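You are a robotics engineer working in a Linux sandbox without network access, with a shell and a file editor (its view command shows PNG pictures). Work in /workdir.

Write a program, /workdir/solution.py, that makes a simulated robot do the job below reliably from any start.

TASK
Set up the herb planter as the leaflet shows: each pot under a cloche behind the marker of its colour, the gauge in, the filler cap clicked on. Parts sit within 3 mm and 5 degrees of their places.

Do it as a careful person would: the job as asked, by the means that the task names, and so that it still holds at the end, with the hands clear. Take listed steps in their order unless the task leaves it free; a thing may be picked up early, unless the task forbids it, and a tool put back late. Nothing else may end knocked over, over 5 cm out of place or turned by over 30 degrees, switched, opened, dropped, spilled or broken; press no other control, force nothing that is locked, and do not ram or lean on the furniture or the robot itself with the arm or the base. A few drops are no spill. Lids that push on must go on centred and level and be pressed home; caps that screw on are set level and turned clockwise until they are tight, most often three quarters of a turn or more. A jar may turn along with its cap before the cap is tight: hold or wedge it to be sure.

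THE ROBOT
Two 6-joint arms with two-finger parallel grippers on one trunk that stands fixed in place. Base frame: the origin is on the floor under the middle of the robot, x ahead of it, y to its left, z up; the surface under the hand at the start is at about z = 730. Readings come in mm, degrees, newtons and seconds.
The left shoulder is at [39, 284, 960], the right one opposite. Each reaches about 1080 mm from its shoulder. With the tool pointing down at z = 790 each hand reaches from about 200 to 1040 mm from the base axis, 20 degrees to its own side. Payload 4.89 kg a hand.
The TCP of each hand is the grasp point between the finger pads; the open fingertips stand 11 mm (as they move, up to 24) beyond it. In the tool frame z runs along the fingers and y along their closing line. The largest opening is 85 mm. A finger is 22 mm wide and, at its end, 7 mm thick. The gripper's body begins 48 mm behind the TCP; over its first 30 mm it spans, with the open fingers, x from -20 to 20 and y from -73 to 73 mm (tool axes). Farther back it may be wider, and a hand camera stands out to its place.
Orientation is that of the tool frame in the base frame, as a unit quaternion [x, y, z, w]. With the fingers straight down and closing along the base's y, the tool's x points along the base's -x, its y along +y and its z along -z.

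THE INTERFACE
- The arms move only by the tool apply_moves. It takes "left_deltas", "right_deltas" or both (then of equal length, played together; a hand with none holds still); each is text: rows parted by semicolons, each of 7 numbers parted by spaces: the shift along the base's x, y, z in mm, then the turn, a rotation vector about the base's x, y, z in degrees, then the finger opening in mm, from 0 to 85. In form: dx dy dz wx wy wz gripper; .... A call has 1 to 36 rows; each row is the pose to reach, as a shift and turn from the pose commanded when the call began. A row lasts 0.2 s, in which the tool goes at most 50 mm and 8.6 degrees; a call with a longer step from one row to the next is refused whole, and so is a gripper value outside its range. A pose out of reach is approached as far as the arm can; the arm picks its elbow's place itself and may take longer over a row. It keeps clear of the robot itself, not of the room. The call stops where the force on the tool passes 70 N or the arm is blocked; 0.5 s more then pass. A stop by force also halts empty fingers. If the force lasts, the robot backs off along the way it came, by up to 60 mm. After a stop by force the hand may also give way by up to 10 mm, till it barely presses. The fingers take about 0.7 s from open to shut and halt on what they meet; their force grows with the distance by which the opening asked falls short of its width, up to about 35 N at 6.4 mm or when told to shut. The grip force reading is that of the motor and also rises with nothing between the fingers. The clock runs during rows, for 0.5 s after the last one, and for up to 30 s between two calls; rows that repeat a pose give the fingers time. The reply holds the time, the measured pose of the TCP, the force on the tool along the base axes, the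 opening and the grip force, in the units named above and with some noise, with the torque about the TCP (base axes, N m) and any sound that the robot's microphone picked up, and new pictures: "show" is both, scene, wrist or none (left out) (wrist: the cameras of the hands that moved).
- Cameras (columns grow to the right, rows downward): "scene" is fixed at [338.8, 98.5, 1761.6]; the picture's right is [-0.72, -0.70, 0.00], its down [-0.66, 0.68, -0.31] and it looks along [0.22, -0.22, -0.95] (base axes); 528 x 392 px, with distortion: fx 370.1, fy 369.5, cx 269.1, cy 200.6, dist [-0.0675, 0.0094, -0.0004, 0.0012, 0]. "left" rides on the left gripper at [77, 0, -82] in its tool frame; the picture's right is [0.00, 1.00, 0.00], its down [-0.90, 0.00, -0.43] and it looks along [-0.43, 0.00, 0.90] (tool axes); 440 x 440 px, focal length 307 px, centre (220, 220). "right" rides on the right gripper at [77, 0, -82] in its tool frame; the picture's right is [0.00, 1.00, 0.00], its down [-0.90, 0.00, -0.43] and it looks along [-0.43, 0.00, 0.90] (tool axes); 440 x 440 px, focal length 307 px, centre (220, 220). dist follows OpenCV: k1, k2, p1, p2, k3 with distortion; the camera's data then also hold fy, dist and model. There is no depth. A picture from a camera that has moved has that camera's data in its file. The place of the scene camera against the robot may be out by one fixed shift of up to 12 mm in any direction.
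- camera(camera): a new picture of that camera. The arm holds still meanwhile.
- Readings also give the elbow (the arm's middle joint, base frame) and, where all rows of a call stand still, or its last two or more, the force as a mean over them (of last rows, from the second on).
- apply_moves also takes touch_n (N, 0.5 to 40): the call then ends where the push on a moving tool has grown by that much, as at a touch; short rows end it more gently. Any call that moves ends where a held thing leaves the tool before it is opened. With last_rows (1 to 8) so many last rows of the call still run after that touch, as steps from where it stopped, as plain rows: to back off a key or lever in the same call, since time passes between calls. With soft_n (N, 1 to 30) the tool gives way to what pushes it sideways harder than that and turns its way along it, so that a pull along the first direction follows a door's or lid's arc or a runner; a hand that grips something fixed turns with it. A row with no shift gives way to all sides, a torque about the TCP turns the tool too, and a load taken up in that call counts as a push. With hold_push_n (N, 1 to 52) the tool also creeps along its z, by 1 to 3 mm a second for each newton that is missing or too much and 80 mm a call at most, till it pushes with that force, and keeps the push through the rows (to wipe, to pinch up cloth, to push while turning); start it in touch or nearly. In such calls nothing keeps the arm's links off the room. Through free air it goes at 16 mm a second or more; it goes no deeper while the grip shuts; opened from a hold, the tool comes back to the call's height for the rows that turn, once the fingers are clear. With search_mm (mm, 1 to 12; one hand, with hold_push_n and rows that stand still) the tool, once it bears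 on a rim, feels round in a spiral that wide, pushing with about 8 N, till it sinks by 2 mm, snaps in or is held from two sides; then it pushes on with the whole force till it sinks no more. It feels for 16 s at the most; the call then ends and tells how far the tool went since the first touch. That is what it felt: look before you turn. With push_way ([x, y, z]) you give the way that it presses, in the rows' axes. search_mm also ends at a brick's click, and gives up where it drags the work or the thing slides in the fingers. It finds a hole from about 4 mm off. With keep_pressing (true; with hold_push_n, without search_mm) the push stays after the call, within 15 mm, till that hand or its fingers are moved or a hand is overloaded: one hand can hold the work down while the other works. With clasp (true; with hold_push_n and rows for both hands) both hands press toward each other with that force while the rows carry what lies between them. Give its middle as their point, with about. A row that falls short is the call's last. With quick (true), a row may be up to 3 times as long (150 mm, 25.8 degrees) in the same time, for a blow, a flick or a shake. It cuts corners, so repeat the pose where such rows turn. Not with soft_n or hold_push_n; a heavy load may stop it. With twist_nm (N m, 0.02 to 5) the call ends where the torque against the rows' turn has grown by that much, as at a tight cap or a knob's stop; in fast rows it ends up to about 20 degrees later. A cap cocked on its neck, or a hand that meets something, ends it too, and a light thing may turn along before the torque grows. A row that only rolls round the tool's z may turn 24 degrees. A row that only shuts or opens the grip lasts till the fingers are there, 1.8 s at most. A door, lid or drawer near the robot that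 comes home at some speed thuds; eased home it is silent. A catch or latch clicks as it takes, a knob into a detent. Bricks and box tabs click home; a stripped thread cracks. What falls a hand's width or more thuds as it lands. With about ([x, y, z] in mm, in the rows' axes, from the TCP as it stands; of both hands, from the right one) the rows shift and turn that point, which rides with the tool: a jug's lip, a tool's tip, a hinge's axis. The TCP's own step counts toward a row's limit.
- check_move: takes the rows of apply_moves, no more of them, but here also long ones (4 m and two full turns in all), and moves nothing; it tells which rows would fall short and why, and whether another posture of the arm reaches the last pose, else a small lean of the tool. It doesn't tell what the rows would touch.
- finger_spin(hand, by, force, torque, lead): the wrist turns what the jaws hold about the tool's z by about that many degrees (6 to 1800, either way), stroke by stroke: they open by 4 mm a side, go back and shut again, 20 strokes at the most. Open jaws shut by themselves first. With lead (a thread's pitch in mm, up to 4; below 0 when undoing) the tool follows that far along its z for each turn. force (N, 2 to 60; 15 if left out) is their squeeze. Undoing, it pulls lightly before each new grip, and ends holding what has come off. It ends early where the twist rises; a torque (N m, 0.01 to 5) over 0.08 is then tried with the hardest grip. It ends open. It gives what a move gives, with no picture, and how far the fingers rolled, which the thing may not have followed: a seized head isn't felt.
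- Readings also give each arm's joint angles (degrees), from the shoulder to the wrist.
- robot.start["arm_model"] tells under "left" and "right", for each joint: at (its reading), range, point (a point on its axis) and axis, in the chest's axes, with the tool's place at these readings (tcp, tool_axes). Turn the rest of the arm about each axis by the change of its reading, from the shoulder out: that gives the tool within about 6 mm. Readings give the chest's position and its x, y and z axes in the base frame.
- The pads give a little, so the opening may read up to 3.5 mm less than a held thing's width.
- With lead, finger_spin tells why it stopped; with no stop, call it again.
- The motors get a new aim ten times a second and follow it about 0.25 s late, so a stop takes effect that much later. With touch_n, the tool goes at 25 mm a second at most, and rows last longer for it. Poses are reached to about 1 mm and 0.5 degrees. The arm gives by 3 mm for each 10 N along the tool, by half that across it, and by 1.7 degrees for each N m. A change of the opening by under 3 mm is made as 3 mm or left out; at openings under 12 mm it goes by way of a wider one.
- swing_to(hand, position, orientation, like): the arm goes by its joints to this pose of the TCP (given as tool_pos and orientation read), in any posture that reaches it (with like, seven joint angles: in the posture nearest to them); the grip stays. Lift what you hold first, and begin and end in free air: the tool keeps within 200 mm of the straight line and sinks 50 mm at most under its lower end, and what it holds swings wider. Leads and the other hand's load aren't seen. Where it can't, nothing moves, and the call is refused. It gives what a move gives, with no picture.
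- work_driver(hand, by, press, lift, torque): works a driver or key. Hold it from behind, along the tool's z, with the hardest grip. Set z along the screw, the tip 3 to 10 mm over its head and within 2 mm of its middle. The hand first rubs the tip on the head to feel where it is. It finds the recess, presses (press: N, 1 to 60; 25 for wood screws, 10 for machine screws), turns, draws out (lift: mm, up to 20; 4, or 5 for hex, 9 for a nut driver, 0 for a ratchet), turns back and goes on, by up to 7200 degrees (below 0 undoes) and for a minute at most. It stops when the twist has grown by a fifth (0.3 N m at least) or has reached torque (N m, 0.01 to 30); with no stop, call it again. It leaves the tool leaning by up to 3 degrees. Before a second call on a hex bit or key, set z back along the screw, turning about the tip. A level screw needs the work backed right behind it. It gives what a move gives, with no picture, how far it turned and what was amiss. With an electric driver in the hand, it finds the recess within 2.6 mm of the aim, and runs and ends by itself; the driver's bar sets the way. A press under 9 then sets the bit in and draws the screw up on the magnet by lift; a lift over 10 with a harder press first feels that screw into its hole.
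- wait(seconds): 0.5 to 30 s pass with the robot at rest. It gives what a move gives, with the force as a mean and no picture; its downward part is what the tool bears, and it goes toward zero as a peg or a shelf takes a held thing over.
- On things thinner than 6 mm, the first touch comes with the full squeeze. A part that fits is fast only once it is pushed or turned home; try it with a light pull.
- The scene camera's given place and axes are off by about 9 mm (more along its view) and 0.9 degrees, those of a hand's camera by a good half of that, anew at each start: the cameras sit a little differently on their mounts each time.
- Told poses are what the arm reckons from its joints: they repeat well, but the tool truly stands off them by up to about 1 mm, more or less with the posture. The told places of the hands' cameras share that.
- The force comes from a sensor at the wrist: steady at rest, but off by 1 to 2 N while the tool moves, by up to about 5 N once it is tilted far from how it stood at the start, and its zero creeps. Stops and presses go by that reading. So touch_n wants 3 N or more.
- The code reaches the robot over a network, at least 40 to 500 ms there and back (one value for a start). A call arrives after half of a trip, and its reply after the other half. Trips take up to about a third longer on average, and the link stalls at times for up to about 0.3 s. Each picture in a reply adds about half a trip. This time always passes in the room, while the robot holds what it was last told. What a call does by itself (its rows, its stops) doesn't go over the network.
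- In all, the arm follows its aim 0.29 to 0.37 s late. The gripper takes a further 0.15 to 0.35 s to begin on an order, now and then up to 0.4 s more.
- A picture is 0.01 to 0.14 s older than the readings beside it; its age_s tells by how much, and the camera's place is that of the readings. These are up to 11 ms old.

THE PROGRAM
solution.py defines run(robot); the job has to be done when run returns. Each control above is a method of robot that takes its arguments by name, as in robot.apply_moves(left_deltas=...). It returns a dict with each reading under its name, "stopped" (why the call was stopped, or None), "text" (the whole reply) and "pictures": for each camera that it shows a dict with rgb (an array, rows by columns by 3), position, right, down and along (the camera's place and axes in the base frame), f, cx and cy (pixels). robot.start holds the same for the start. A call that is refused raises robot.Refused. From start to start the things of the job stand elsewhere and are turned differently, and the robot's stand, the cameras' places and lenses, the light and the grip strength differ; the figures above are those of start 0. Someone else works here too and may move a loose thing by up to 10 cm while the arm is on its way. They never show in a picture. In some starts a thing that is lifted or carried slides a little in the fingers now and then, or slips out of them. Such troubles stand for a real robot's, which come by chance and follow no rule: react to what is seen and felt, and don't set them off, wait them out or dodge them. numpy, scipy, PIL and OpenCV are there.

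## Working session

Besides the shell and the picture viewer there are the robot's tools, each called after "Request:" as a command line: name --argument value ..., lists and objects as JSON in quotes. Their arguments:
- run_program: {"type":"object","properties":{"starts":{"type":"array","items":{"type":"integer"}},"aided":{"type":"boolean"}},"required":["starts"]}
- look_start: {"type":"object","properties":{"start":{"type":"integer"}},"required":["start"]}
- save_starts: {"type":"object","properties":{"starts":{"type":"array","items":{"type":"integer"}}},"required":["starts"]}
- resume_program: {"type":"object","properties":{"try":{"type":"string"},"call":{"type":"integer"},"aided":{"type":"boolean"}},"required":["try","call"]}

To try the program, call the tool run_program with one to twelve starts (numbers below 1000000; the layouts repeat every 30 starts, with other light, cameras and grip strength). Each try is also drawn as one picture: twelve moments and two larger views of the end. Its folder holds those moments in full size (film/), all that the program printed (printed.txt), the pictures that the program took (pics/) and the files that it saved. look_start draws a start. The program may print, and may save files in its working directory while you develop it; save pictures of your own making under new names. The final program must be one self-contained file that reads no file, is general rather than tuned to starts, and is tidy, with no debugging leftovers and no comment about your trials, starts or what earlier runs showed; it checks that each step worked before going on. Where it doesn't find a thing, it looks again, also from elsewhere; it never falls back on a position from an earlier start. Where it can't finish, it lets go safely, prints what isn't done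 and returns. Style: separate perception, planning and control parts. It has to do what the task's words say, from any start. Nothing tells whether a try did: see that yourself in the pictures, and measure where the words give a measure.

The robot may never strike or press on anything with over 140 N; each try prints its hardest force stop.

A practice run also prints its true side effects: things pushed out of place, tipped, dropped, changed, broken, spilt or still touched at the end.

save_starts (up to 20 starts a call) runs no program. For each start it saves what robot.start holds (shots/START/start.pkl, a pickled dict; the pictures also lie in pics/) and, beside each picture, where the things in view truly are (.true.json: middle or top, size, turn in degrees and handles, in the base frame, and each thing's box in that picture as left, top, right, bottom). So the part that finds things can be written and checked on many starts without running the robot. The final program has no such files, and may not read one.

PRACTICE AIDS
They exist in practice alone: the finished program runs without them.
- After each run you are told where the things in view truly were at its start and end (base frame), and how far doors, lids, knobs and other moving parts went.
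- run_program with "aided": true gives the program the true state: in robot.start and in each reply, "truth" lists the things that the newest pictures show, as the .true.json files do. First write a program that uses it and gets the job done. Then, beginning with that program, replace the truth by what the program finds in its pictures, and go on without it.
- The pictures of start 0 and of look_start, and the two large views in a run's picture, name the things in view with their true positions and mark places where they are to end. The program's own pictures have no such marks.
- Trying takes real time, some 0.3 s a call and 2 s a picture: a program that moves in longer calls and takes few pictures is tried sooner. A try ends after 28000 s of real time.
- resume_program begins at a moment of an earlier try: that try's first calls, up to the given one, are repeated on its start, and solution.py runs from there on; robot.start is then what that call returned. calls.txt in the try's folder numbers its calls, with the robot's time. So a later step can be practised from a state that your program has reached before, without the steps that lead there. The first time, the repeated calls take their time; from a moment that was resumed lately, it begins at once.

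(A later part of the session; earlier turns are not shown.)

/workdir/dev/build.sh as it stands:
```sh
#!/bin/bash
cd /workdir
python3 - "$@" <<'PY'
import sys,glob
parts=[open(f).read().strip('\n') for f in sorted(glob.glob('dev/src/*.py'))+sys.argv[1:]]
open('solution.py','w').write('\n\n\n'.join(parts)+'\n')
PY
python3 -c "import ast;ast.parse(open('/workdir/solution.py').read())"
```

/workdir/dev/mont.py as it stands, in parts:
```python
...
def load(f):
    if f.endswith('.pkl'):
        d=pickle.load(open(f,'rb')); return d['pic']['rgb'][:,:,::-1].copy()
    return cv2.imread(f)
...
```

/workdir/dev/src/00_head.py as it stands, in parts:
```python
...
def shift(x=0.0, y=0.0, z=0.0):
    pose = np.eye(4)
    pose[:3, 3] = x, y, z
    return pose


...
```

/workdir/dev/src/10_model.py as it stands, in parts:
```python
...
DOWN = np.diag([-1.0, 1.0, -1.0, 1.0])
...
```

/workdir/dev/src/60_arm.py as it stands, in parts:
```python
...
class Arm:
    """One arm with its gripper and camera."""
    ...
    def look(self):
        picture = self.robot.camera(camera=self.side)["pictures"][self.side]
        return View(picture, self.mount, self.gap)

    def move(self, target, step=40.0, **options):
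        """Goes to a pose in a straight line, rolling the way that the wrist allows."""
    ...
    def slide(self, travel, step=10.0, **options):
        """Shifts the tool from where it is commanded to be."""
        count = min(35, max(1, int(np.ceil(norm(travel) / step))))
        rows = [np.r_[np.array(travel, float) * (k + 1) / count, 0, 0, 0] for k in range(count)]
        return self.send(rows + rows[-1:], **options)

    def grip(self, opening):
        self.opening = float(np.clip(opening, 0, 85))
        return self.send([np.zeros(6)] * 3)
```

```bash
cd /workdir; cat dev/src/20_view.py
```

```text
# =============================================================================
# Perception
# =============================================================================

class View:
    """A picture and the geometry of its camera.

    `mount` is the hand camera's offset from its told place; the array is shared
    by all views of one hand, so a better calibration improves them all.
    """

    def __init__(self, picture, mount=None, gap=None):
        self.rgb = np.asarray(picture["rgb"])[..., :3].astype(np.float32)
        axes = np.array([picture["right"], picture["down"], picture["along"]], float).T
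        self.told = shift(*picture["position"])
        self.told[:3, :3] = Rotation.from_matrix(axes).as_matrix()
        self.tool = self.told @ inv(MOUNT)
        self.mount, self.gap = mount, gap
        self.focal = np.array([picture["f"], picture.get("fy", picture["f"])], float)
        self.centre = np.array([picture["cx"], picture["cy"]], float) - 0.5
        self.dist = np.array(picture.get("dist", np.zeros(5)), float)
        self._cues = {}

    def camera(self, mount=None):
        mount = self.mount if mount is None else mount
        return self.told if mount is None else self.told @ nudge(mount)

    def project(self, points, mount=None):
        camera = self.camera(mount)
        local = (points - camera[:3, 3]) @ camera[:3, :3]
        flat = local[..., :2] / np.maximum(local[..., 2:], 1.0)
        if self.dist.any():
            square = np.minimum((flat ** 2).sum(-1, keepdims=True), 2.0)
            flat = flat * (1 + self.dist[0] * square + self.dist[1] * square ** 2)
        return flat * self.focal + self.centre

    def on_plane(self, pixel, z):
        """The point at height z that shows at this pixel."""
        flat = cv2.undistortPoints(((np.asarray(pixel, float) - self.centre) / self.focal).reshape(1, 1, 2),
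                                   np.eye(3), self.dist).ravel()
        camera = self.camera()
        ray = camera[:3, :3] @ np.r_[flat, 1.0]
        return origin(camera) + ray * (z - camera[2, 3]) / min(ray[2], -1e-3)

    def inside(self, pixels, margin=3.0):
        size = np.array(self.rgb.shape[1::-1])
        return ((pixels > margin) & (pixels < size - 1 - margin)).all(-1)

    def behind_hand(self, points, margin=0.6):
        """Which points the camera's own hand hides."""
        if self.gap is None:
            return np.zeros(len(points), bool)
        to_tool = inv(self.tool)
        eye = apply(to_tool, origin(self.camera()))
        rays = apply(to_tool, points) - eye
        rays = np.where(abs(rays) < 1e-9, 1e-9, rays)[:, None]
        boxes = hand_boxes(self.gap)[:8]
        low, high = (boxes[:, 0] - margin - eye) / rays, (boxes[:, 1] + margin - eye) / rays
        enter, leave = np.minimum(low, high).max(2), np.maximum(low, high).min(2)
        return ((enter < leave) & (enter < 1) & (leave > 0)).any(1)

    def cue(self, name):
        """An image in which things of this colour are bright; "rgb" is the picture itself."""
        if name not in self._cues:
            self._cues[name] = self.rgb if name == "rgb" else colour_cue(self.rgb, name)
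        return self._cues[name]


def colour_cue(rgb, name):
    r, g, b = rgb[..., 0], rgb[..., 1], rgb[..., 2]
    return {"red": lambda: r - 2.0 * g + 0.6 * b,
            "yellow": lambda: 1.5 * g - 0.4 * r - 1.3 * b,
            "blue": lambda: b - r,
            "teal": lambda: 0.5 * (g + b) - r + 0.5 * (b - g),
            "green": lambda: g - 0.7 * r - 0.6 * b,
            "white": lambda: 0.5 * (r + b),
            "dark": lambda: -(r + g + b) / 3}[name]().astype(np.float32)


@dataclass
class Edges:
    """Points on the edges of a shape, with the edges' directions and outward sides."""
    points: np.ndarray
    along: np.ndarray
    outward: np.ndarray
    cue: str = "rgb"

    def where(self, keep):
        return Edges(self.points[keep], self.along[keep], self.outward[keep], self.cue)


def level_edges(polygon, spacing, cue="rgb"):
    """The edges of a level polygon whose corners run anticlockwise."""
    points, along = resample(polygon, spacing)
    return Edges(points, along, np.cross(along, UP), cue)


def line_edges(start, end, count, outward, cue="rgb"):
    start, end = np.array(start, float), np.array(end, float)
    points = start + (np.arange(count)[:, None] + 0.5) / count * (end - start)
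    return Edges(points, np.tile(unit(end - start), (count, 1)), np.tile(np.array(outward, float), (count, 1)), cue)


def facing(edges, eye):
    """How squarely the wall under each edge point faces the eye."""
    return (unit(eye - edges.points) * edges.outward).sum(1)


def outline_edges(pieces, eye, cue, spacing=1.5):
    """The outline of convex pieces as it shows from the eye."""
    sight = unit(np.vstack(pieces).mean(0) - eye)
    across = np.linalg.svd(sight[None])[2][1:]

    def flat(points):
        return (1000 * (points - eye) @ across.T / ((points - eye) @ sight)[:, None]).astype(np.float32)

    hulls = [piece[cv2.convexHull(flat(piece), returnPoints=False).ravel()] for piece in pieces]
    result = []
    for hull in hulls:
        points, along = resample(hull, spacing)
        outward = unit(np.cross(along, points - eye))
        outward *= np.sign(((points - hull.mean(0)) * outward).sum(1))[:, None]
        keep = np.ones(len(points), bool)
        for other in hulls:
            if other is not hull:
                contour = flat(other)
                keep &= [cv2.pointPolygonTest(contour, tuple(map(float, p)), False) < 0
                         for p in flat(points + 0.8 * outward)]
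        result.append(Edges(points, along, outward, cue).where(keep))
    return result


def deck_edges(eye, filled=()):
    """The deck's crisp edges, but for the places that are already filled."""
    outline = level_edges(rounded_rectangle(HALF_LENGTH, HALF_WIDTH, CORNER), 6.0)
    x, y = outline.points[:, 0], outline.points[:, 1]
    behind_rail = (y < -50) & (x > RAIL_X[0] - 25) & (x < RAIL_X[1] + 25) & (eye[1] > RAIL_Y + 0.25 * eye[2])
    result = [outline.where((facing(outline, eye) < 0.05) & ~behind_rail)]
    lower = level_edges(rounded_rectangle(HALF_LENGTH, HALF_WIDTH, CORNER, -DECK_PLATE), 6.0)
    if "trough" in filled:
        lower.cue = "dark"
        result.append(lower.where(facing(lower, eye) > 0.15))
    rail = level_edges(box(RAIL_X, (RAIL_Y - RAIL_HALF, RAIL_Y + RAIL_HALF), (RAIL_TOP,))[[0, 2, 3, 1]], 8.0)
    result.append(rail.where(facing(rail, eye) > 0.15))
    for index, hole_x in enumerate(HOLE_X):
        if ("pot", index) not in filled:
            hole = level_edges(ring(HOLE_RADIUS, 0.0, (hole_x, HOLE_Y)), 4.0)
            result.append(hole.where(facing(hole, eye) > -0.05))
        if ("marker", index) not in filled:
            for side in (-1, 1):
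                edge_x, edge_y = hole_x + 6.2 * side, RAIL_Y + 1.7 * side
                result.append(line_edges((hole_x - 4.5, edge_y, RAIL_TOP), (hole_x + 4.5, edge_y, RAIL_TOP),
                                         5, (0, side, 0), "dark"))
                result.append(line_edges((edge_x, RAIL_Y - 0.8, RAIL_TOP), (edge_x, RAIL_Y + 0.8, RAIL_TOP),
                                         3, (side, 0, 0), "dark"))
    if "cap" not in filled:
        result.append(level_edges(ring(7.65, NECK_TOP, NECK), 2.5, "dark"))
    if "gauge" not in filled:
        result.append(level_edges(ring(5.2, SOCKET_TOP, SOCKET), 2.0, "dark"))
    return result


def trough_edges(eye):
    rim = level_edges(rounded_rectangle(HALF_LENGTH, HALF_WIDTH, CORNER, TROUGH_HEIGHT), 4.0, "white")
    return [rim.where(facing(rim, eye) < 0.0)]


def finger_edges(gap):
    """The edges of the pads of the open fingers, in the tool frame."""
    tip = tip_reach(gap)
    result = []
    for side in (-1, 1):
        y = side * gap / 2
        result += [line_edges((-10.7, y, tip - 33), (-10.7, y, tip - 9), 16, (-1, 0, 0), "dark"),
                   line_edges((-5, y, tip), (5, y, tip), 10, (0, 0, 1), "dark"),
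                   line_edges((11.2, y + side * 1.4, tip - 34), (11.2, y + side * 1.4, tip - 9), 10,
                              (0, side, 0), "dark"),
                   line_edges((11.2, y + side * 1.5, tip - 3.3), (11.2, y + side * 5.5, tip - 3.3), 6, (0, 0, 1))]
    return result


@dataclass
class Matches:
    """Edge points of a shape and where a picture shows them."""
    view: View
    points: np.ndarray
    pixels: np.ndarray
    normals: np.ndarray
    sought: int

    def errors(self, pose, mount=None):
        return ((self.view.project(apply(pose, self.points), mount) - self.pixels) * self.normals).sum(1)


def match_edges(view, groups, pose, reach, hidden=None):
    """Seeks each edge point within `reach` pixels across its edge."""
    step = 0.25
    offsets = np.arange(-reach - 1.5, reach + 1.51, step)
    found, sought = [(np.zeros((0, 3)), np.zeros((0, 2)), np.zeros((0, 2)))], 0
    for edges in groups:
        placed = apply(pose, edges.points)
        keep = view.inside(view.project(placed))
        if hidden is not None and keep.any():
            keep &= ~hidden(view, placed)
        edges = edges.where(keep)
        if not keep.any():
            continue
        pixels = view.project(placed[keep])
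        along = unit(view.project(apply(pose, edges.points + 0.1 * edges.along)) - pixels)
        normals = along[:, ::-1] * [-1, 1]
        outward = view.project(apply(pose, edges.points + 0.1 * edges.outward)) - pixels
        normals *= np.where((normals * outward).sum(1) < 0, -1, 1)[:, None]
        profile = 0
        for aside in (-0.8, 0.0, 0.8):
            grid = ((pixels + aside * along)[:, None] + offsets[:, None] * normals[:, None]).astype(np.float32)
            profile = profile + cv2.remap(view.cue(edges.cue), grid[..., 0], grid[..., 1], cv2.INTER_CUBIC,
                                          borderMode=cv2.BORDER_REPLICATE) / 3
        slope = gaussian_filter1d(profile, 2.4, axis=1, order=1, mode="nearest") / step
        slope = norm(slope, axis=2) / 1.5 if edges.cue == "rgb" else -slope
        middle = slope[:, 1:-1]
        peaks = (middle >= slope[:, :-2]) & (middle > slope[:, 2:]) & (abs(offsets[1:-1]) <= reach)
        best = np.where(peaks, middle * np.exp(-0.5 * (offsets[1:-1] / reach) ** 2), 0).argmax(1)
        rows = np.arange(len(best))
        before, peak, after = (slope[rows, best + k] for k in range(3))
        place = offsets[best + 1] + step * 0.5 * (before - after) / np.minimum(before - 2 * peak + after, -1e-6)
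        good = peaks[rows, best] & (peak > 4.0)
        found.append((edges.points[good], (pixels + place[:, None] * normals)[good], normals[good]))
        sought += len(pixels)
    return Matches(view, *(np.vstack(column) for column in zip(*found)), sought)


@dataclass
class Fit:
    pose: np.ndarray
    share: float    # of the edge points in view, how many were found where the pose puts them
    count: int


def fit_shape(shape, views, guess, leeway, reaches=(8, 5, 3, 2, 1.5), hidden=View.behind_hand):
    """The pose near `guess` at which the shape's edges lie on those in the pictures.

    `shape` gives the edges for an eye in the shape's frame; `leeway` tells how far
    the pose is expected to shift along and turn about each of its own axes.
    """
    change, leeway = np.zeros(6), np.array(leeway, float)
    for reach in reaches:
        pose = guess @ nudge(change)
        matches = [match_edges(view, shape(apply(inv(pose), origin(view.camera()))), pose, reach, hidden)
                   for view in views]
        for _ in range(4):
            def errors(six):
                return np.concatenate([match.errors(guess @ nudge(six)) for match in matches])

            error = errors(change)
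            slopes = np.array([(errors(change + 0.01 * axis) - error) / 0.01 for axis in np.eye(6)]).T
            weight = 1 / (1 + (error / (0.3 * reach)) ** 2)
            change = change - np.linalg.solve(slopes.T @ (weight[:, None] * slopes) + np.diag(leeway ** -2),
                                              slopes.T @ (weight * error) + change / leeway ** 2)
    pose = guess @ nudge(change)
    count = int(sum((abs(match.errors(pose)) < 0.9).sum() for match in matches))
    return Fit(pose, count / max(1, sum(match.sought for match in matches)), count)


def seek_fingers(views):
    """A first calibration of a hand camera, from where the open fingers show."""
    view = views[0]
    light = cv2.GaussianBlur(np.log(np.mean([v.rgb.mean(2) for v in views], axis=0) + 20), (0, 0), 1.5)
    groups = [edges for edges in finger_edges(view.gap) if edges.cue == "dark"]
    points = np.vstack([edges.points for edges in groups])
    outward = np.vstack([edges.outward for edges in groups])
    steps = np.arange(-14.0, 14.1, 1.0)
    trials = np.array(list(itertools.product(steps, steps, steps[::2])))
    moved = trials @ view.told[:3, :3].T

    def brightness(side):
        pixels = view.project(apply(view.tool, points + side * outward)[None] - moved[:, None], np.zeros(6))
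        pixels = pixels.astype(np.float32)
        return cv2.remap(light, pixels[..., 0], pixels[..., 1], cv2.INTER_LINEAR, borderMode=cv2.BORDER_REPLICATE)

    contrast = np.minimum(brightness(1.0) - brightness(-1.0), 0.5).sum(1)
    view.mount[:] = np.r_[trials[contrast.argmax()], 0, 0, 0]
    calibrate(views, reaches=(5, 3, 2, 1.5))


def calibrate(finger_views, deck_views=(), deck=None, filled=(), reaches=(3, 2, 1.5)):
    """Refines a hand camera's mount from its open fingers and from views of the deck at rest.

    Returns the deck's pose under the new calibration.
    """
    mount = finger_views[0].mount
    leeway = np.array([10, 10, 10, 0.5, 0.5, 0.5, 10, 10, 3, 0.3, 0.3, 3])
    for reach in reaches:
        fingers = [match_edges(view, finger_edges(view.gap), view.tool, reach) for view in finger_views]
        decks = [match_edges(view, deck_edges(apply(inv(deck), origin(view.camera())), filled), deck, reach,
                             View.behind_hand) for view in deck_views]
        finger_weight = (0.6 if decks else 1.0) / np.sqrt(len(fingers))

        def errors(values):
            return np.concatenate(
                [finger_weight * match.errors(match.view.tool, values[:6]) for match in fingers]
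                + [match.errors(deck @ nudge(values[6:]), values[:6]) for match in decks] + [0.3 * values / leeway])

        values = least_squares(errors, np.r_[mount, np.zeros(6)], loss="cauchy", f_scale=0.25 * reach).x
        mount[:] = values[:6]
        if decks:
            deck = deck @ nudge(values[6:])
    return deck
```

```bash
cd /workdir; cat dev/src/40_kin.py dev/src/60_arm.py dev/rec.py dev/exp2.py dev/exp3.py; ls runs; sed -n 85,130p runs/008_start0/calls.txt
```

```text
# =============================================================================
# Planning
# =============================================================================

class Kinematics:
    """Tells in which posture an arm reaches a pose, from the robot's model of it."""
    MARGIN = np.array([8.0, 8.0, 12.0, 8.0, 8.0, 6.0])

    def __init__(self, start, side):
        model = start["arm_model"][side]
        chest = shift(*start["chest position"])
        chest[:3, :3] = np.array(start["chest axes"]).T
        self.used = [i for i, axis in enumerate(model["axis"]) if any(axis)]
        self.axes = unit(np.array(model["axis"])[self.used] @ chest[:3, :3].T)
        self.points = apply(chest, np.array(model["point"])[self.used])
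        self.home = np.array(model["at"])[self.used]
        limits = np.array(model["range"])[self.used]
        self.low, self.high = limits[:, 0] + self.MARGIN, limits[:, 1] - self.MARGIN
        tool = shift(*model["tcp"])
        tool[:3, :3] = np.array(model["tool_axes"]).T
        self.tool = chest @ tool
        self.base = self.points[0]

    def _forward(self, angles):
        pose, axes, points = np.eye(4), [], []
        for axis, point, angle in zip(self.axes, self.points, angles - self.home):
            axes.append(pose[:3, :3] @ axis)
            points.append(apply(pose, point))
            joint = turn(*(axis * angle))
            joint[:3, 3] = point - joint[:3, :3] @ point
            pose = pose @ joint
        return pose @ self.tool, np.array(axes), np.array(points)

    def solve(self, target):
        """The joint angles for this pose of the TCP, or None where it is out of easy reach."""
        angles = self.home.copy()
        for _ in range(25):
            pose, axes, points = self._forward(angles)
            error = np.r_[target[:3, 3] - pose[:3, 3], 200 * np.cross(pose[:3, 2], target[:3, 2])]
            if norm(error) < 0.5:
                roll = rotvec(target @ inv(pose)) @ axes[5]
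                angles[5] = wrap(angles[5] + roll)
                return angles if self.low[5] <= angles[5] <= self.high[5] else None
            spin = axes[:5] - np.outer(axes[:5] @ pose[:3, 2], pose[:3, 2])
            slopes = np.c_[np.cross(axes[:5], pose[:3, 3] - points[:5]), 200 * spin].T
            change = np.degrees(np.linalg.solve(slopes.T @ slopes + 25 * np.eye(5), slopes.T @ error))
            change /= max(1.0, abs(change).max() / 25)
            moved = np.clip(angles[:5] + change, self.low[:5], self.high[:5])
            if abs(moved - angles[:5]).max() < 0.002:
                break
            angles[:5] = moved
        return None

    def heading(self, point):
        """The direction in which the arm points to reach this point."""
        return np.degrees(np.arctan2(point[1] - self.base[1], point[0] - self.base[0]))
# =============================================================================
# Control
# =============================================================================

class Setback(Exception):
    """A step did not go as it should; the message tells how."""


class Arm:
    """One arm with its gripper and camera."""

    def __init__(self, robot, side):
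        self.robot, self.side = robot, side
        self.kinematics = Kinematics(robot.start, side)
        self.mount = np.zeros(6)
        self.opening = 85.0
        self._read(robot.start)

    def _read(self, reply):
        self.reply = reply
        self.pose = shift(*reply[self.side + "_tool_pos"])
        self.pose[:3, :3] = Rotation.from_quat(reply[self.side + "_orientation"]).as_matrix()
        self.gap = float(reply[self.side + "_finger_gap"])
        self.force = np.array(reply.get(self.side + "_mean force", reply[self.side + "_contact_force"]), float)
        self.joints = np.array(reply[self.side + "_joint angles"], float)[self.kinematics.used]
        return reply

    def send(self, rows, **options):
        """Plays rows of a shift and a turn; returns why the call was stopped, if it was."""
        text = "; ".join(" ".join("%.3f" % value for value in (*row, self.opening)) for row in rows)
        return self._read(self.robot.apply_moves(**{self.side + "_deltas": text}, **options))["stopped"]

    def look(self):
        picture = self.robot.camera(camera=self.side)["pictures"][self.side]
        return View(picture, self.mount, self.gap)

    def move(self, target, step=40.0, **options):
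        """Goes to a pose in a straight line, rolling the way that the wrist allows."""
        start = self.pose
        travel = origin(target) - origin(start)
        yaw = wrap(yaw_of(target @ inv(start)))
        goal = self.kinematics.solve(target) if abs(yaw) > 45 else None
        if goal is not None:
            swing = (goal[0] - self.joints[0]) * self.kinematics.axes[0][2]
            roll = (goal[5] - self.joints[5]) * np.sign(self.kinematics.axes[5][2])
            yaw += 360 * round((swing + roll - yaw) / 360)
        lean = rotvec(turn(z=-yaw) @ target @ inv(start))
        count = int(np.ceil(1.3 * max(norm(travel) / step, (abs(yaw) + norm(lean)) / min(8.0, step / 4), 0.1)))
        shares = np.interp(np.arange(1, count + 1) / count, (0, 0.15, 0.85, 1), (0, 0.06, 0.94, 1))
        done = 0.0
        for begin in range(0, count, 20):
            base = turn(z=done * yaw) @ turn(*(done * lean))
            rows = [np.r_[(share - done) * travel, rotvec(turn(z=share * yaw) @ turn(*(share * lean)) @ inv(base))]
                    for share in shares[begin:begin + 20]]
            done = shares[begin:begin + 20][-1]
            stopped = self.send(rows + rows[-1:] * int(done == 1.0), **options)
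            if stopped:
                return stopped
        return None

    def settle(self, target, tolerance=0.15):
        """Goes to a pose close by and takes out what the arm misses it by."""
        for _ in range(4):
            if norm(origin(target) - origin(self.pose)) < tolerance and norm(rotvec(target @ inv(self.pose))) < 0.2:
                return
            self.move(target, step=15.0)

    def slide(self, travel, step=10.0, **options):
        """Shifts the tool from where it is commanded to be."""
        count = min(35, max(1, int(np.ceil(norm(travel) / step))))
        rows = [np.r_[np.array(travel, float) * (k + 1) / count, 0, 0, 0] for k in range(count)]
        return self.send(rows + rows[-1:], **options)

    def grip(self, opening):
        self.opening = float(np.clip(opening, 0, 85))
        return self.send([np.zeros(6)] * 3)
import pickle as _pk
_look=Arm.look; _N=[0]
def _rec_look(self,name=None):
    o=self.robot.camera(camera=self.side); pic=o["pictures"][self.side]
    _N[0]+=1
    _pk.dump(dict(pic=pic,mount=self.mount.copy(),gap=self.gap,side=self.side,truth=o.get('truth')),open('%s.pkl'%(name or 'v%03d'%_N[0]),'wb'))
    self.truth=o.get('truth')
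    return View(pic,self.mount,self.gap)
Arm.look=_rec_look
def P(T): return '(%.2f %.2f %.2f yaw %.2f tilt %.2f)'%(*T[:3,3],yaw_of(T),tilt_of(T))
def S(a,tag=''):
    r=a.reply; snd=[l for l in r['text'].split('\n') if not l.startswith(('left_','right_','chest','time','left ','right '))]
    print(tag,a.pose[:3,3].round(1),'F',a.force,'gap',a.gap,r[a.side+'_finger_force'],[s[:110] for s in snd])
def tr(a,name):
    return [(t['centre'],t['yaw'],t['tilt'],t['foot_top_z']) for t in (a.truth or []) if name in t['name']]
def run(robot):
    st=_pk.load(open('/workdir/shots/0/start.pkl','rb')); print(list(robot.start))
    robot.start.setdefault('arm_model',st['arm_model'])
    L,R=Arm(robot,'left'),Arm(robot,'right')
    for a in (L,R): seek_fingers([View(st['pictures'][a.side],a.mount,85.2)])
    park={L:shift(450,550,1000)@DOWN,R:shift(450,-550,1000)@DOWN}
    D={}; filled={'trough'}
    def cal(a):
        dp=shift(375.5,-51,792)@turn(z=-90); vs=[]
        for y in ((0,100,200) if a is L else (-30,90,180)):
            a.move(dp@shift(0,0,115)@turn(z=y)@DOWN); vs.append(a.look())
        dp=fit_shape(lambda e:deck_edges(e,filled),vs[1:2],dp,(10,10,1,.3,.3,5)).pose
        D[a]=calibrate(vs,vs,dp,filled); print('deck',P(D[a]),a.mount.round(2))
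    def job(a,name,kind,colour,xy,yaw,at,seat,start,lim,tyaw=0):
        print('==',name)
        shape=lambda e: outline_edges(kind.pieces,e,colour)
        pp=shift(*xy,kind.stands_at); G=shift(z=kind.grip_z+tip_reach(kind.grip_width))@turn(z=yaw)@DOWN
        a.opening=min(85,kind.grip_width+24)
        p=a.pose.copy(); p[2,3]=930; a.move(p); p=pp@G; p[2,3]=930; a.move(p)
        a.move(shift(z=55)@pp@G); v=a.look(name+'_pre'); f=fit_shape(shape,[v],pp,(5,5,.5,.1,.1,.01 if kind.round else 5)); print('found',P(f.pose),round(f.share,2),f.count)
        pp=shift(*f.pose[:2,3],kind.stands_at)
        a.move(pp@G,15); a.settle(pp@G); a.look(name+'_at'); a.grip(0); S(a,'grip')
        lee=(3,3,3,3,3,.01 if kind.round else 3)
        v=a.look(name+'_grip'); f=fit_shape(shape,[v],pp,lee,(4,3,2,1.5)); print('in hand',P(G@inv(v.tool)@f.pose),round(f.share,2),f.count)
        for k in range(3): a.slide((0,0,6),3); S(a,' up')
        p=a.pose.copy(); p[2,3]=930; a.move(p,20)
        goal=D[a]@shift(*at,seat)@turn(z=tyaw); p=goal@G; p[2,3]=930; a.move(p)
        a.move(shift(z=start+25)@goal@G,20); v=a.look(name+'_over')
        f=fit_shape(shape,[v],v.tool@inv(G),lee,(4,3,2,1.5)); print('in hand',P(G@inv(v.tool)@f.pose),round(f.share,2),f.count)
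        f=fit_shape(lambda e:deck_edges(e,filled),[v],D[a],(3,3,.5,.2,.2,1),(4,3,2,1.5)); print('deck',P(f.pose),round(f.share,2),f.count)
        goal=f.pose@shift(*at,seat)@turn(z=tyaw)
        a.move(shift(z=start+3)@goal@G,15); a.settle(shift(z=start+3)@goal@G); a.look(name+'_hover')
        out=[]
        for k in range(40):
            a.slide((0,0,-(2 if start<30 or k>12 else 3))); h=(inv(D[a])@a.pose@inv(G))[2,3]
            out.append('%.1f:%s'%(h,a.force.round(0).astype(int).tolist()))
            if 'click' in a.reply['text'] or 'sound' in a.reply['text']: S(a,'SOUND'); out.append('snd')
            if a.force[2]>lim: break
        print(' '.join(out[-14:])); a.look(name+'_down'); a.slide((0,0,min(a.force[2]*.3,12))); a.grip(kind.grip_width+10); a.slide((0,0,70),20); a.look(name+'_done'); print(tr(a,name.split('_')[0]))
    cal(L)
    job(L,'cap',CAP,'teal',(755,122),-90,NECK,0,12,42,90); filled.add('cap')
    job(L,'red basil marker',MARKER,'red',(573,122),0,(HOLE_X[0],RAIL_Y),1,15,15); filled.add(('marker',0))
    job(L,'gauge',GAUGE,'white',(685,122),0,SOCKET,-47,55,15); filled.add('gauge')
    L.opening=85; L.move(shift(z=60)@L.pose); L.move(park[L])
    R.move(shift(400,-200,950)@DOWN); cal(R)
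    job(R,'yellow chives pot',POT,'yellow',(550,-495),0,(HOLE_X[1],HOLE_Y),-40,40,5,180); filled.add(('pot',1))
    job(R,'cloche',CLOCHE,'green',(550,-605),0,(HOLE_X[1],HOLE_Y),0,18,5,180)
    R.opening=85; R.move(shift(z=60)@R.pose)
    R.move(D[R]@shift(0,0,170)@turn(z=90)@DOWN); R.look('final')
def tr(a,name):
    return [(t['centre'],t['yaw'],t['tilt'],t['foot_top_z']) for t in (a.truth or []) if name in t['name']]
def run(robot):
    L=Arm(robot,'left')
    S(L); cap=shift(397.6,-168.2,792.5); G=lambda z:cap@shift(z=z)@DOWN
    def pull():
        L.opening=45; L.move(G(60)); L.move(G(28),10); L.grip(0)
        for k in range(4): L.slide((0,0,1)); S(L,' pull')
        L.look(); print(tr(L,'cap'))
        L.slide((0,0,-4)); L.grip(45); L.move(G(60))
    L.move(G(60)); pull()
    L.grip(0); L.move(G(16.6+24+4),10)
    for k in range(16):
        L.slide((0,0,-1.5)); S(L,' press')
        if L.force[2]>55: break
    L.move(G(60)); L.look(); print(tr(L,'cap'))
    pull()
    print(L.reply['text'])
002_start1
004_start0
005_start0
005_start29
005_start7
006_start0
007_start0
008_start0
85 155.5 s apply_moves
86 157.6 s apply_moves
87 157.8 s camera
88 159.3 s apply_moves
89 160.6 s apply_moves
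90 161.8 s apply_moves
91 163.0 s apply_moves
92 164.2 s apply_moves
93 164.5 s camera
94 165.8 s apply_moves
95 167.0 s apply_moves
96 168.2 s apply_moves
97 169.4 s apply_moves
98 170.7 s apply_moves
99 171.9 s apply_moves
100 173.2 s apply_moves
101 174.4 s apply_moves
102 175.6 s apply_moves
103 176.8 s apply_moves
104 178.1 s apply_moves
105 179.3 s apply_moves
106 180.5 s apply_moves
107 181.8 s apply_moves
108 183.0 s apply_moves
109 184.2 s apply_moves
110 185.4 s apply_moves
111 186.7 s apply_moves
112 187.9 s apply_moves
113 188.1 s camera
114 189.6 s apply_moves
115 191.9 s apply_moves
116 193.7 s apply_moves
117 193.9 s camera
118 195.4 s apply_moves
119 199.4 s apply_moves
120 201.0 s apply_moves
121 201.2 s camera
122 203.4 s apply_moves
123 204.6 s apply_moves
124 205.8 s apply_moves
125 207.1 s apply_moves
126 208.3 s apply_moves
127 208.5 s camera
128 210.5 s apply_moves
129 210.7 s camera
130 212.2 s apply_moves
```

```bash
cd /workdir; dev/build.sh dev/rec.py dev/exp3.py; tail -5 solution.py
```

```text
        L.slide((0,0,-1.5)); S(L,' press')
        if L.force[2]>55: break
    L.move(G(60)); L.look(); print(tr(L,'cap'))
    pull()
    print(L.reply['text'])
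```

Request:
resume_program --try "008_start0" --call 116 --aided true

```text
start 0: the program ran to its end; ended at 254 s after 43 calls; force stops 0; side effects: none; picture: runs/009_start0/film.png
truly, at the start (base frame, mm): planter trough middle [624.0, -266.0, 759.0], turned -151.0 degrees; planter deck middle [645.0, 0.0, 753.0], turned 0.0 degrees; red basil pot middle [739.0, -476.0, 768.0], turned -42.0 degrees; red basil marker middle [573.0, 122.0, 759.0], turned 0.0 degrees; cloche middle [550.0, -605.0, 778.0], turned -90.0 degrees; yellow chives pot middle [550.0, -495.0, 768.0], turned -90.0 degrees; yellow chives marker middle [618.0, 122.0, 759.0], turned 0.0 degrees; cloche middle [645.0, -605.0, 778.0], turned -90.0 degrees; blue parsley pot middle [645.0, -495.0, 768.0], turned -90.0 degrees; blue parsley marker middle [528.0, 122.0, 759.0], turned 0.0 degrees; cloche middle [740.0, -605.0, 778.0], turned -90.0 degrees; water gauge middle [685.0, 122.0, 783.0], turned -90.0 degrees; filler cap middle [755.0, 122.0, 748.0], turned -90.0 degrees; planter deck board middle [645.0, 50.0, 750.0], turned -90.0 degrees; leaflet middle [910.0, -250.0, 863.0], turned -90.0 degrees; herb pot board middle [645.0, -550.0, 735.0], turned -90.0 degrees
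truly, at the end (base frame, mm): planter trough middle [375.0, -51.0, 759.0], turned -90.0 degrees; planter deck middle [375.0, -51.0, 794.0], turned -90.0 degrees; red basil pot middle [739.0, -476.0, 768.0], turned -42.0 degrees; cloche middle [550.0, -605.0, 778.0], turned -90.0 degrees; yellow chives pot middle [550.0, -495.0, 768.0], turned -90.0 degrees; cloche middle [645.0, -605.0, 778.0], turned -90.0 degrees; blue parsley pot middle [645.0, -495.0, 768.0], turned -90.0 degrees; blue parsley marker middle [528.0, 122.0, 759.0], turned 0.0 degrees; cloche middle [740.0, -605.0, 778.0], turned -90.0 degrees; water gauge middle [686.0, 122.0, 784.0], turned -90.0 degrees; filler cap middle [396.0, -168.0, 801.0], turned -91.0 degrees; herb pot board middle [645.0, -550.0, 735.0], turned -90.0 degrees; planter deck board middle [645.0, 50.0, 750.0], turned -90.0 degrees
 40.0 0.1 []
 pull [ 397.9 -168.5  821.2] F [1.  0.7 0.1] gap 30.0 34.8 []
 pull [ 397.8 -168.6  821.9] F [ 0.4  0.4 -0.1] gap 30.0 34.8 []
 pull [ 397.8 -168.5  822.7] F [ 0.3  1.3 -1.7] gap 30.0 34.9 []
 pull [ 397.6 -168.5  824.2] F [ 0.6  1.5 -1.7] gap 30.0 35.3 []
[([397.0, -169.0, 804.0], -90.0, 0, [796.0, 813.0])]
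 press [ 397.8 -167.8  835.3] F [ 0.5  0.1 -0.1] gap 0.0 25.3 []
 press [ 397.9 -167.9  834.7] F [ 0.2  0.2 -0.3] gap 0.0 26.5 []
 press [ 397.9 -167.8  833.6] F [0.1 0.1 2.3] gap 0.0 24.4 []
 press [ 397.9 -167.9  833.5] F [0.1 0.9 4.3] gap 0.0 24.9 []
 press [ 397.9 -167.9  833.4] F [-1.   2.   8.9] gap 0.0 25.3 []
 press [ 397.9 -167.9  833.4] F [-1.4  2.8 11. ] gap 0.0 24.8 []
 press [ 397.9 -167.9  833.3] F [-1.6  3.7 15.4] gap 0.0 24.5 []
 press [ 397.9 -167.9  833.3] F [-2.5  4.  17.5] gap 0.0 25.2 []
 press [ 397.9 -167.9  833.2] F [-2.6  4.7 19.9] gap 0.0 24.6 []
 press [ 398.  -167.9  833.2] F [-3.6  6.  24.4] gap 0.0 25.3 []
 press [ 398.  -167.9  833.2] F [-4.   6.4 26.7] gap 0.0 24.3 []
 press [ 398.  -167.9  833.1] F [-4.6  7.5 31. ] gap 0.0 24.8 []
 press [ 398.  -167.9  833.1] F [-5.1  8.1 33.4] gap 0.0 24.8 []
 press [ 398.  -167.9  833.1] F [-5.7  9.3 37.8] gap 0.0 24.7 []
 press [ 397.9 -168.   832.9] F [-6.   9.7 39.8] gap 0.0 24.8 []
 press [ 398.  -168.   832.9] F [-6.9 10.5 44.3] gap 0.0 24.6 []
[([397.0, -169.0, 801.0], -91.0, 0, [792.0, 809.0])]
 pull [ 398.1 -168.3  821.6] F [ 0.6 -0.4 -0.2] gap 30.0 34.9 []
 pull [ 398.1 -168.1  822.4] F [ 0.6  0.2 -0.1] gap 30.0 34.9 []
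 pull [ 398.1 -168.4  823.4] F [ 0.1  0.4 -1.3] gap 30.0 34.9 []
 pull [ 398.1 -168.4  823.9] F [-0.1  0.3 -1.5] gap 30.0 34.3 []
[([397.0, -169.0, 804.0], -91.0, 0, [795.0, 812.0])]
time: 253.6
left_tool_pos: [397.8, -168.2, 852.5]
left_orientation: [0.001, 1.0, 0.001, -0.002]
left_contact_force: [0.6, 0.5, -1.2]
left_torque: [-0.07, 0.09, -0.01]
left_finger_gap: 44.8
left_finger_force: 0.1
left_joint angles: [48.7, 34.2, 0.0, 89.4, 123.4, 89.9, 48.6]
left_elbow: [212.0, 235.8, 1311.9]
right_tool_pos: [450.0, -549.3, 1000.0]
right_orientation: [-0.003, 1.0, 0.004, 0.0]
right_contact_force: [0.6, 0.1, 0.6]
right_torque: [-0.01, 0.1, -0.01]
right_finger_gap: 84.8
right_finger_force: 0.0
right_joint angles: [-37.6, -10.7, 0.0, 120.9, 109.9, 89.7, -37.9]
right_elbow: [2.1, -365.9, 1378.2]
left joints allow a turn about the tool's z of: [220.0, -120.0]
chest position: [-0.2, 0.1, 960.1]
chest axes: [[1.0, 0.0, 0.0], [0.0, 1.0, 0.0], [0.0, 0.0, 1.0]]
```

View /workdir/runs/009_start0/film.png

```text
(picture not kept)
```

```bash
cd /workdir; ls runs/009_start0 runs/009_start0/film runs/004_start0 runs/004_start0/pics | head -100; head -12 runs/009_start0/printed.txt; grep -n -i -A3 "== cap" runs/008_start0/printed.txt | head; sed -n 1,16p runs/008_start0/printed.txt | cut -c1-700
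```

```text
runs/004_start0:
calls.txt
film
film.png
leaf.pkl
pics
printed.txt
solution.py
x01.pkl
x02.pkl
x03.pkl
x04.pkl
x05.pkl
x06.pkl
x07.pkl
x08.pkl
x09.pkl
x10.pkl
x11.pkl
x12.pkl
x13.pkl
x14.pkl
x15.pkl
x16.pkl
x17.pkl
x18.pkl
x19.pkl
x20.pkl
x21.pkl
x22.pkl
x23.pkl

runs/004_start0/pics:
000_left.json
000_left.png
000_right.json
000_right.png
000_scene.json
000_scene.png
003_right.json
003_right.png
006_right.json
006_right.png
008_right.json
008_right.png
010_right.json
010_right.png
013_right.json
013_right.png
015_right.json
015_right.png
017_right.json
017_right.png
020_right.json
020_right.png
022_right.json
022_right.png
025_right.json
025_right.png
027_right.json
027_right.png
031_right.json
031_right.png
033_right.json
033_right.png
037_right.json
037_right.png
039_right.json
039_right.png
042_right.json
042_right.png
044_left.json
044_left.png
046_left.json
046_left.png
049_left.json
049_left.png
051_left.json
051_left.png
055_left.json
055_left.png
057_left.json
057_left.png
061_left.json
061_left.png
063_left.json
063_left.png

runs/009_start0:
calls.txt
film
film.png
pics
printed.txt
solution.py
v001.pkl
v002.pkl
v003.pkl

runs/009_start0/film:
 [ 397.9 -167.6  877.9] F [-0.5 -0.3 -1. ] gap 40.0 0.1 []
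 pull [ 397.9 -168.5  821.2] F [1.  0.7 0.1] gap 30.0 34.8 []
 pull [ 397.8 -168.6  821.9] F [ 0.4  0.4 -0.1] gap 30.0 34.8 []
 pull [ 397.8 -168.5  822.7] F [ 0.3  1.3 -1.7] gap 30.0 34.9 []
 pull [ 397.6 -168.5  824.2] F [ 0.6  1.5 -1.7] gap 30.0 35.3 []
[([397.0, -169.0, 804.0], -90.0, 0, [796.0, 813.0])]
 press [ 397.8 -167.8  835.3] F [ 0.5  0.1 -0.1] gap 0.0 25.3 []
 press [ 397.9 -167.9  834.7] F [ 0.2  0.2 -0.3] gap 0.0 26.5 []
 press [ 397.9 -167.8  833.6] F [0.1 0.1 2.3] gap 0.0 24.4 []
 press [ 397.9 -167.9  833.5] F [0.1 0.9 4.3] gap 0.0 24.9 []
 press [ 397.9 -167.9  833.4] F [-1.   2.   8.9] gap 0.0 25.3 []
 press [ 397.9 -167.9  833.4] F [-1.4  2.8 11. ] gap 0.0 24.8 []
3:== cap
4-found (755.58 121.75 740.50 yaw 0.00 tilt 0.00) 1.0 82
5-grip [756.5 122.1 767.5] F [ 0.28  0.44 -0.23] gap 30.0 34.9 []
6-in hand (0.05 -0.07 0.82 yaw -0.22 tilt 1.54) 0.81 58
['stopped', 'text', 'time', 'left_tool_pos', 'left_orientation', 'left_contact_force', 'left_torque', 'left_finger_gap', 'left_finger_force', 'left_joint angles', 'left_elbow', 'right_tool_pos', 'right_orientation', 'right_contact_force', 'right_torque', 'right_finger_gap', 'right_finger_force', 'right_joint angles', 'right_elbow', "left joints allow a turn about the tool's z of", 'chest position', 'chest axes', 'truth', 'pictures', 'arm_model']
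deck (375.61 -51.41 792.16 yaw -90.20 tilt 0.15) [-4.9   6.32  2.67  0.03 -0.29  0.08]
== cap
found (755.58 121.75 740.50 yaw 0.00 tilt 0.00) 1.0 82
grip [756.5 122.1 767.5] F [ 0.28  0.44 -0.23] gap 30.0 34.9 []
in hand (0.05 -0.07 0.82 yaw -0.22 tilt 1.54) 0.81 58
 up [756.  122.1 773.4] F [-0.2  0.2 -0.8] gap 30.0 34.6 []
 up [755.7 122.  779.5] F [-0.1 -0.2 -0.6] gap 30.0 34.5 []
 up [755.9 122.1 785.8] F [ 0.5 -0.1 -0.1] gap 30.0 34.6 []
in hand (0.07 -0.37 0.30 yaw 0.01 tilt 2.04) 0.92 59
deck (375.52 -51.14 791.87 yaw -90.03 tilt 0.10) 0.82 76
2.3:[1, 0, 0] 0.7:[1, 0, 1] 0.6:[0, 0, 4] 0.5:[-1, 1, 9] 0.4:[0, 1, 13] -0.5:[-2, 4, 16] -0.5:[-3, 5, 20] -1.6:[-4, 5, 22] -3.5:[-6, 3, 22] -3.8:[-4, 2, 25] -3.9:[-5, 3, 31] -3.9:[-6, 4, 35] -3.9:[-6, 6, 39] -3.9:[-7, 7, 44]
[([397.0, -168.0, 801.0], -90.0, 0, [792.0, 809.0])]
== red basil marker
found (574.26 121.96 740.92 yaw 0.46 tilt 0.02) 0.95 74
grip [574.7 122.1 785.6] F [ 0.23  0.04 -0.25] gap 2.8 30.6 []
```

```bash
cd /workdir; cat dev/mont.py; python3 - <<'E'
import pickle,glob
for f in sorted(glob.glob('runs/004_start0/*.pkl')):
    d=pickle.load(open(f,'rb'))
    try:
        p=d['pic'] if 'pic' in d else d
        print(f,[round(x) for x in p['position']],[round(x,2) for x in p['along']])
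    except Exception as e: print(f,type(d),list(d)[:8] if hasattr(d,'keys') else '')
E
```

```text
import sys,cv2,numpy as np,pickle
def load(f):
    if f.endswith('.pkl'):
        d=pickle.load(open(f,'rb')); return d['pic']['rgb'][:,:,::-1].copy()
    return cv2.imread(f)
if __name__=='__main__':
    out=sys.argv[1]; cols=int(sys.argv[2]); sc=float(sys.argv[3]); rot=int(sys.argv[4])
    ims=[]
    for f in sys.argv[5:]:
        im=load(f)
        if rot: im=im[::-1,::-1].copy()
        im=cv2.resize(im,None,fx=sc,fy=sc,interpolation=cv2.INTER_CUBIC if sc>1 else cv2.INTER_AREA)
        cv2.putText(im,f.split('/')[-1][:-4],(4,14),0,0.5,(255,0,255),1)
        ims.append(im)
    H=max(i.shape[0] for i in ims); W=max(i.shape[1] for i in ims)
    ims=[cv2.copyMakeBorder(i,0,H-i.shape[0],0,W-i.shape[1],0) for i in ims]
    while len(ims)%cols: ims.append(ims[0]*0)
    cv2.imwrite(out,np.vstack([np.hstack(ims[i:i+cols]) for i in range(0,len(ims),cols)]))
runs/004_start0/leaf.pkl [549, -250, 1046] [np.float64(0.87), np.float64(0.0), np.float64(-0.49)]
runs/004_start0/x01.pkl [714, -110, 1022] [np.float64(0.87), np.float64(0.0), np.float64(-0.49)]
runs/004_start0/x02.pkl [714, -200, 1023] [np.float64(0.87), np.float64(0.0), np.float64(-0.49)]
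runs/004_start0/x03.pkl [714, -300, 1023] [np.float64(0.87), np.float64(0.0), np.float64(-0.49)]
runs/004_start0/x04.pkl [714, -390, 1023] [np.float64(0.87), np.float64(0.0), np.float64(-0.49)]
runs/004_start0/x05.pkl [678, -110, 958] [np.float64(0.87), np.float64(0.0), np.float64(-0.49)]
runs/004_start0/x06.pkl [679, -200, 958] [np.float64(0.87), np.float64(0.0), np.float64(-0.49)]
runs/004_start0/x07.pkl [678, -300, 958] [np.float64(0.87), np.float64(0.0), np.float64(-0.49)]
runs/004_start0/x08.pkl [678, -390, 958] [np.float64(0.87), np.float64(0.0), np.float64(-0.49)]
runs/004_start0/x09.pkl [656, -150, 954] [np.float64(0.71), np.float64(0.0), np.float64(-0.7)]
runs/004_start0/x10.pkl [656, -350, 954] [np.float64(0.71), np.float64(0.0), np.float64(-0.7)]
runs/004_start0/x11.pkl [511, -266, 1014] [np.float64(0.43), np.float64(-0.0), np.float64(-0.9)]
runs/004_start0/x12.pkl [621, -266, 1039] [np.float64(0.01), np.float64(0.0), np.float64(-1.0)]
runs/004_start0/x13.pkl [532, -550, 1014] [np.float64(0.43), np.float64(-0.0), np.float64(-0.9)]
runs/004_start0/x14.pkl [404, -495, 900] [np.float64(0.77), np.float64(-0.0), np.float64(-0.64)]
runs/004_start0/x15.pkl [403, -605, 900] [np.float64(0.77), np.float64(-0.0), np.float64(-0.64)]
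runs/004_start0/x16.pkl [533, 0, 994] [np.float64(0.43), np.float64(-0.0), np.float64(-0.9)]
runs/004_start0/x17.pkl [642, 0, 1019] [np.float64(0.01), np.float64(0.0), np.float64(-1.0)]
runs/004_start0/x18.pkl [667, 0, 913] [np.float64(0.43), np.float64(-0.0), np.float64(-0.9)]
runs/004_start0/x19.pkl [634, 122, 960] [np.float64(0.43), np.float64(0.0), np.float64(-0.9)]
runs/004_start0/x20.pkl [720, 279, 887] [np.float64(0.0), np.float64(-0.82), np.float64(-0.57)]
runs/004_start0/x21.pkl [573, 262, 866] [np.float64(0.0), np.float64(-0.82), np.float64(-0.57)]
runs/004_start0/x22.pkl [645, 95, 958] [np.float64(-0.0), np.float64(-0.43), np.float64(-0.9)]
runs/004_start0/x23.pkl [730, 74, 912] [np.float64(-0.0), np.float64(-0.43), np.float64(-0.9)]
```

```bash
cd /workdir; r=runs/004_start0; python3 dev/mont.py /tmp/a.png 2 1.6 0 $r/x01.pkl $r/x02.pkl $r/x03.pkl $r/x04.pkl; python3 dev/mont.py /tmp/b.png 2 1.6 0 $r/x05.pkl $r/x06.pkl $r/x07.pkl $r/x08.pkl
```

```text
(no output)
```

View /tmp/a.png

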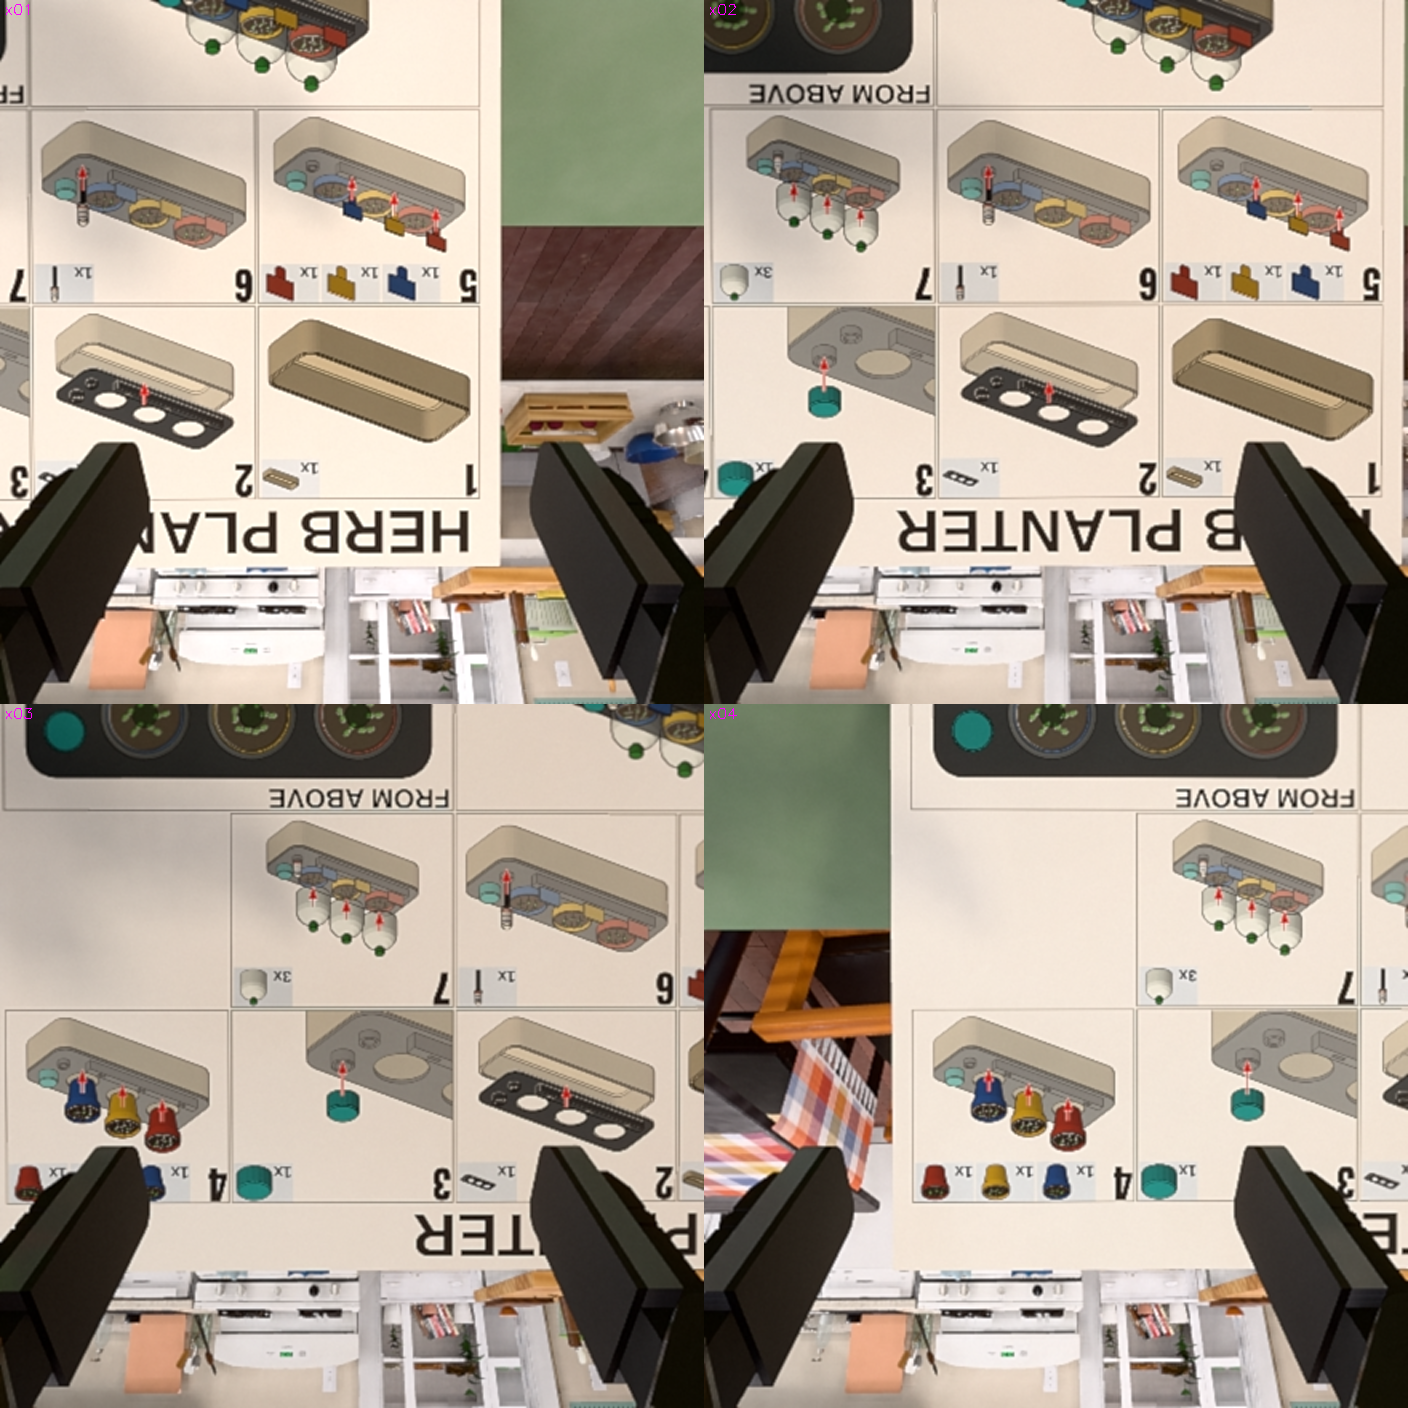

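```bash
cd /workdir; cat > dev/exp3.py <<'E'
def tr(a,name):
    return [(t['centre'],t['yaw'],t['tilt'],t['foot_top_z']) for t in (a.truth or []) if name in t['name']]
def run(robot):
    L=Arm(robot,'left'); known=set(L.reply)
    cap=shift(397.6,-168.2,792.5); G=lambda z:cap@shift(z=z)@DOWN
    L.opening=45; L.move(G(60)); L.move(G(28),10); L.grip(0)
    def log(tag):
        extra={k:v for k,v in L.reply.items() if k not in known}
        print(tag,round(L.pose[2,3]-820.5,1),L.force.round(1),extra or '')
    for k in range(16): L.slide((0,0,1.2)); log('up')
    L.look(); print(tr(L,'cap'))
    for k in range(19): L.slide((0,0,-1.2)); log('dn')
    L.look(); print(tr(L,'cap'))
    L.grip(45); L.move(G(60))
E
dev/build.sh dev/rec.py dev/exp3.py;  r=runs/004_start0; python3 - <<'E'
import pickle,cv2,numpy as np
r='runs/008_start0/'
ims=[]
for n in ['cap_hover','cap_down','cap_done','cap_over']:
    im=pickle.load(open(r+n+'.pkl','rb'))['pic']['rgb'][:,:,::-1]
    ims.append(cv2.resize(im[120:340,110:330],None,fx=3,fy=3,interpolation=cv2.INTER_CUBIC))
cv2.imwrite('/tmp/a.png',np.vstack([np.hstack(ims[:2]),np.hstack(ims[2:])]))
E
```

```text
(no output)
```

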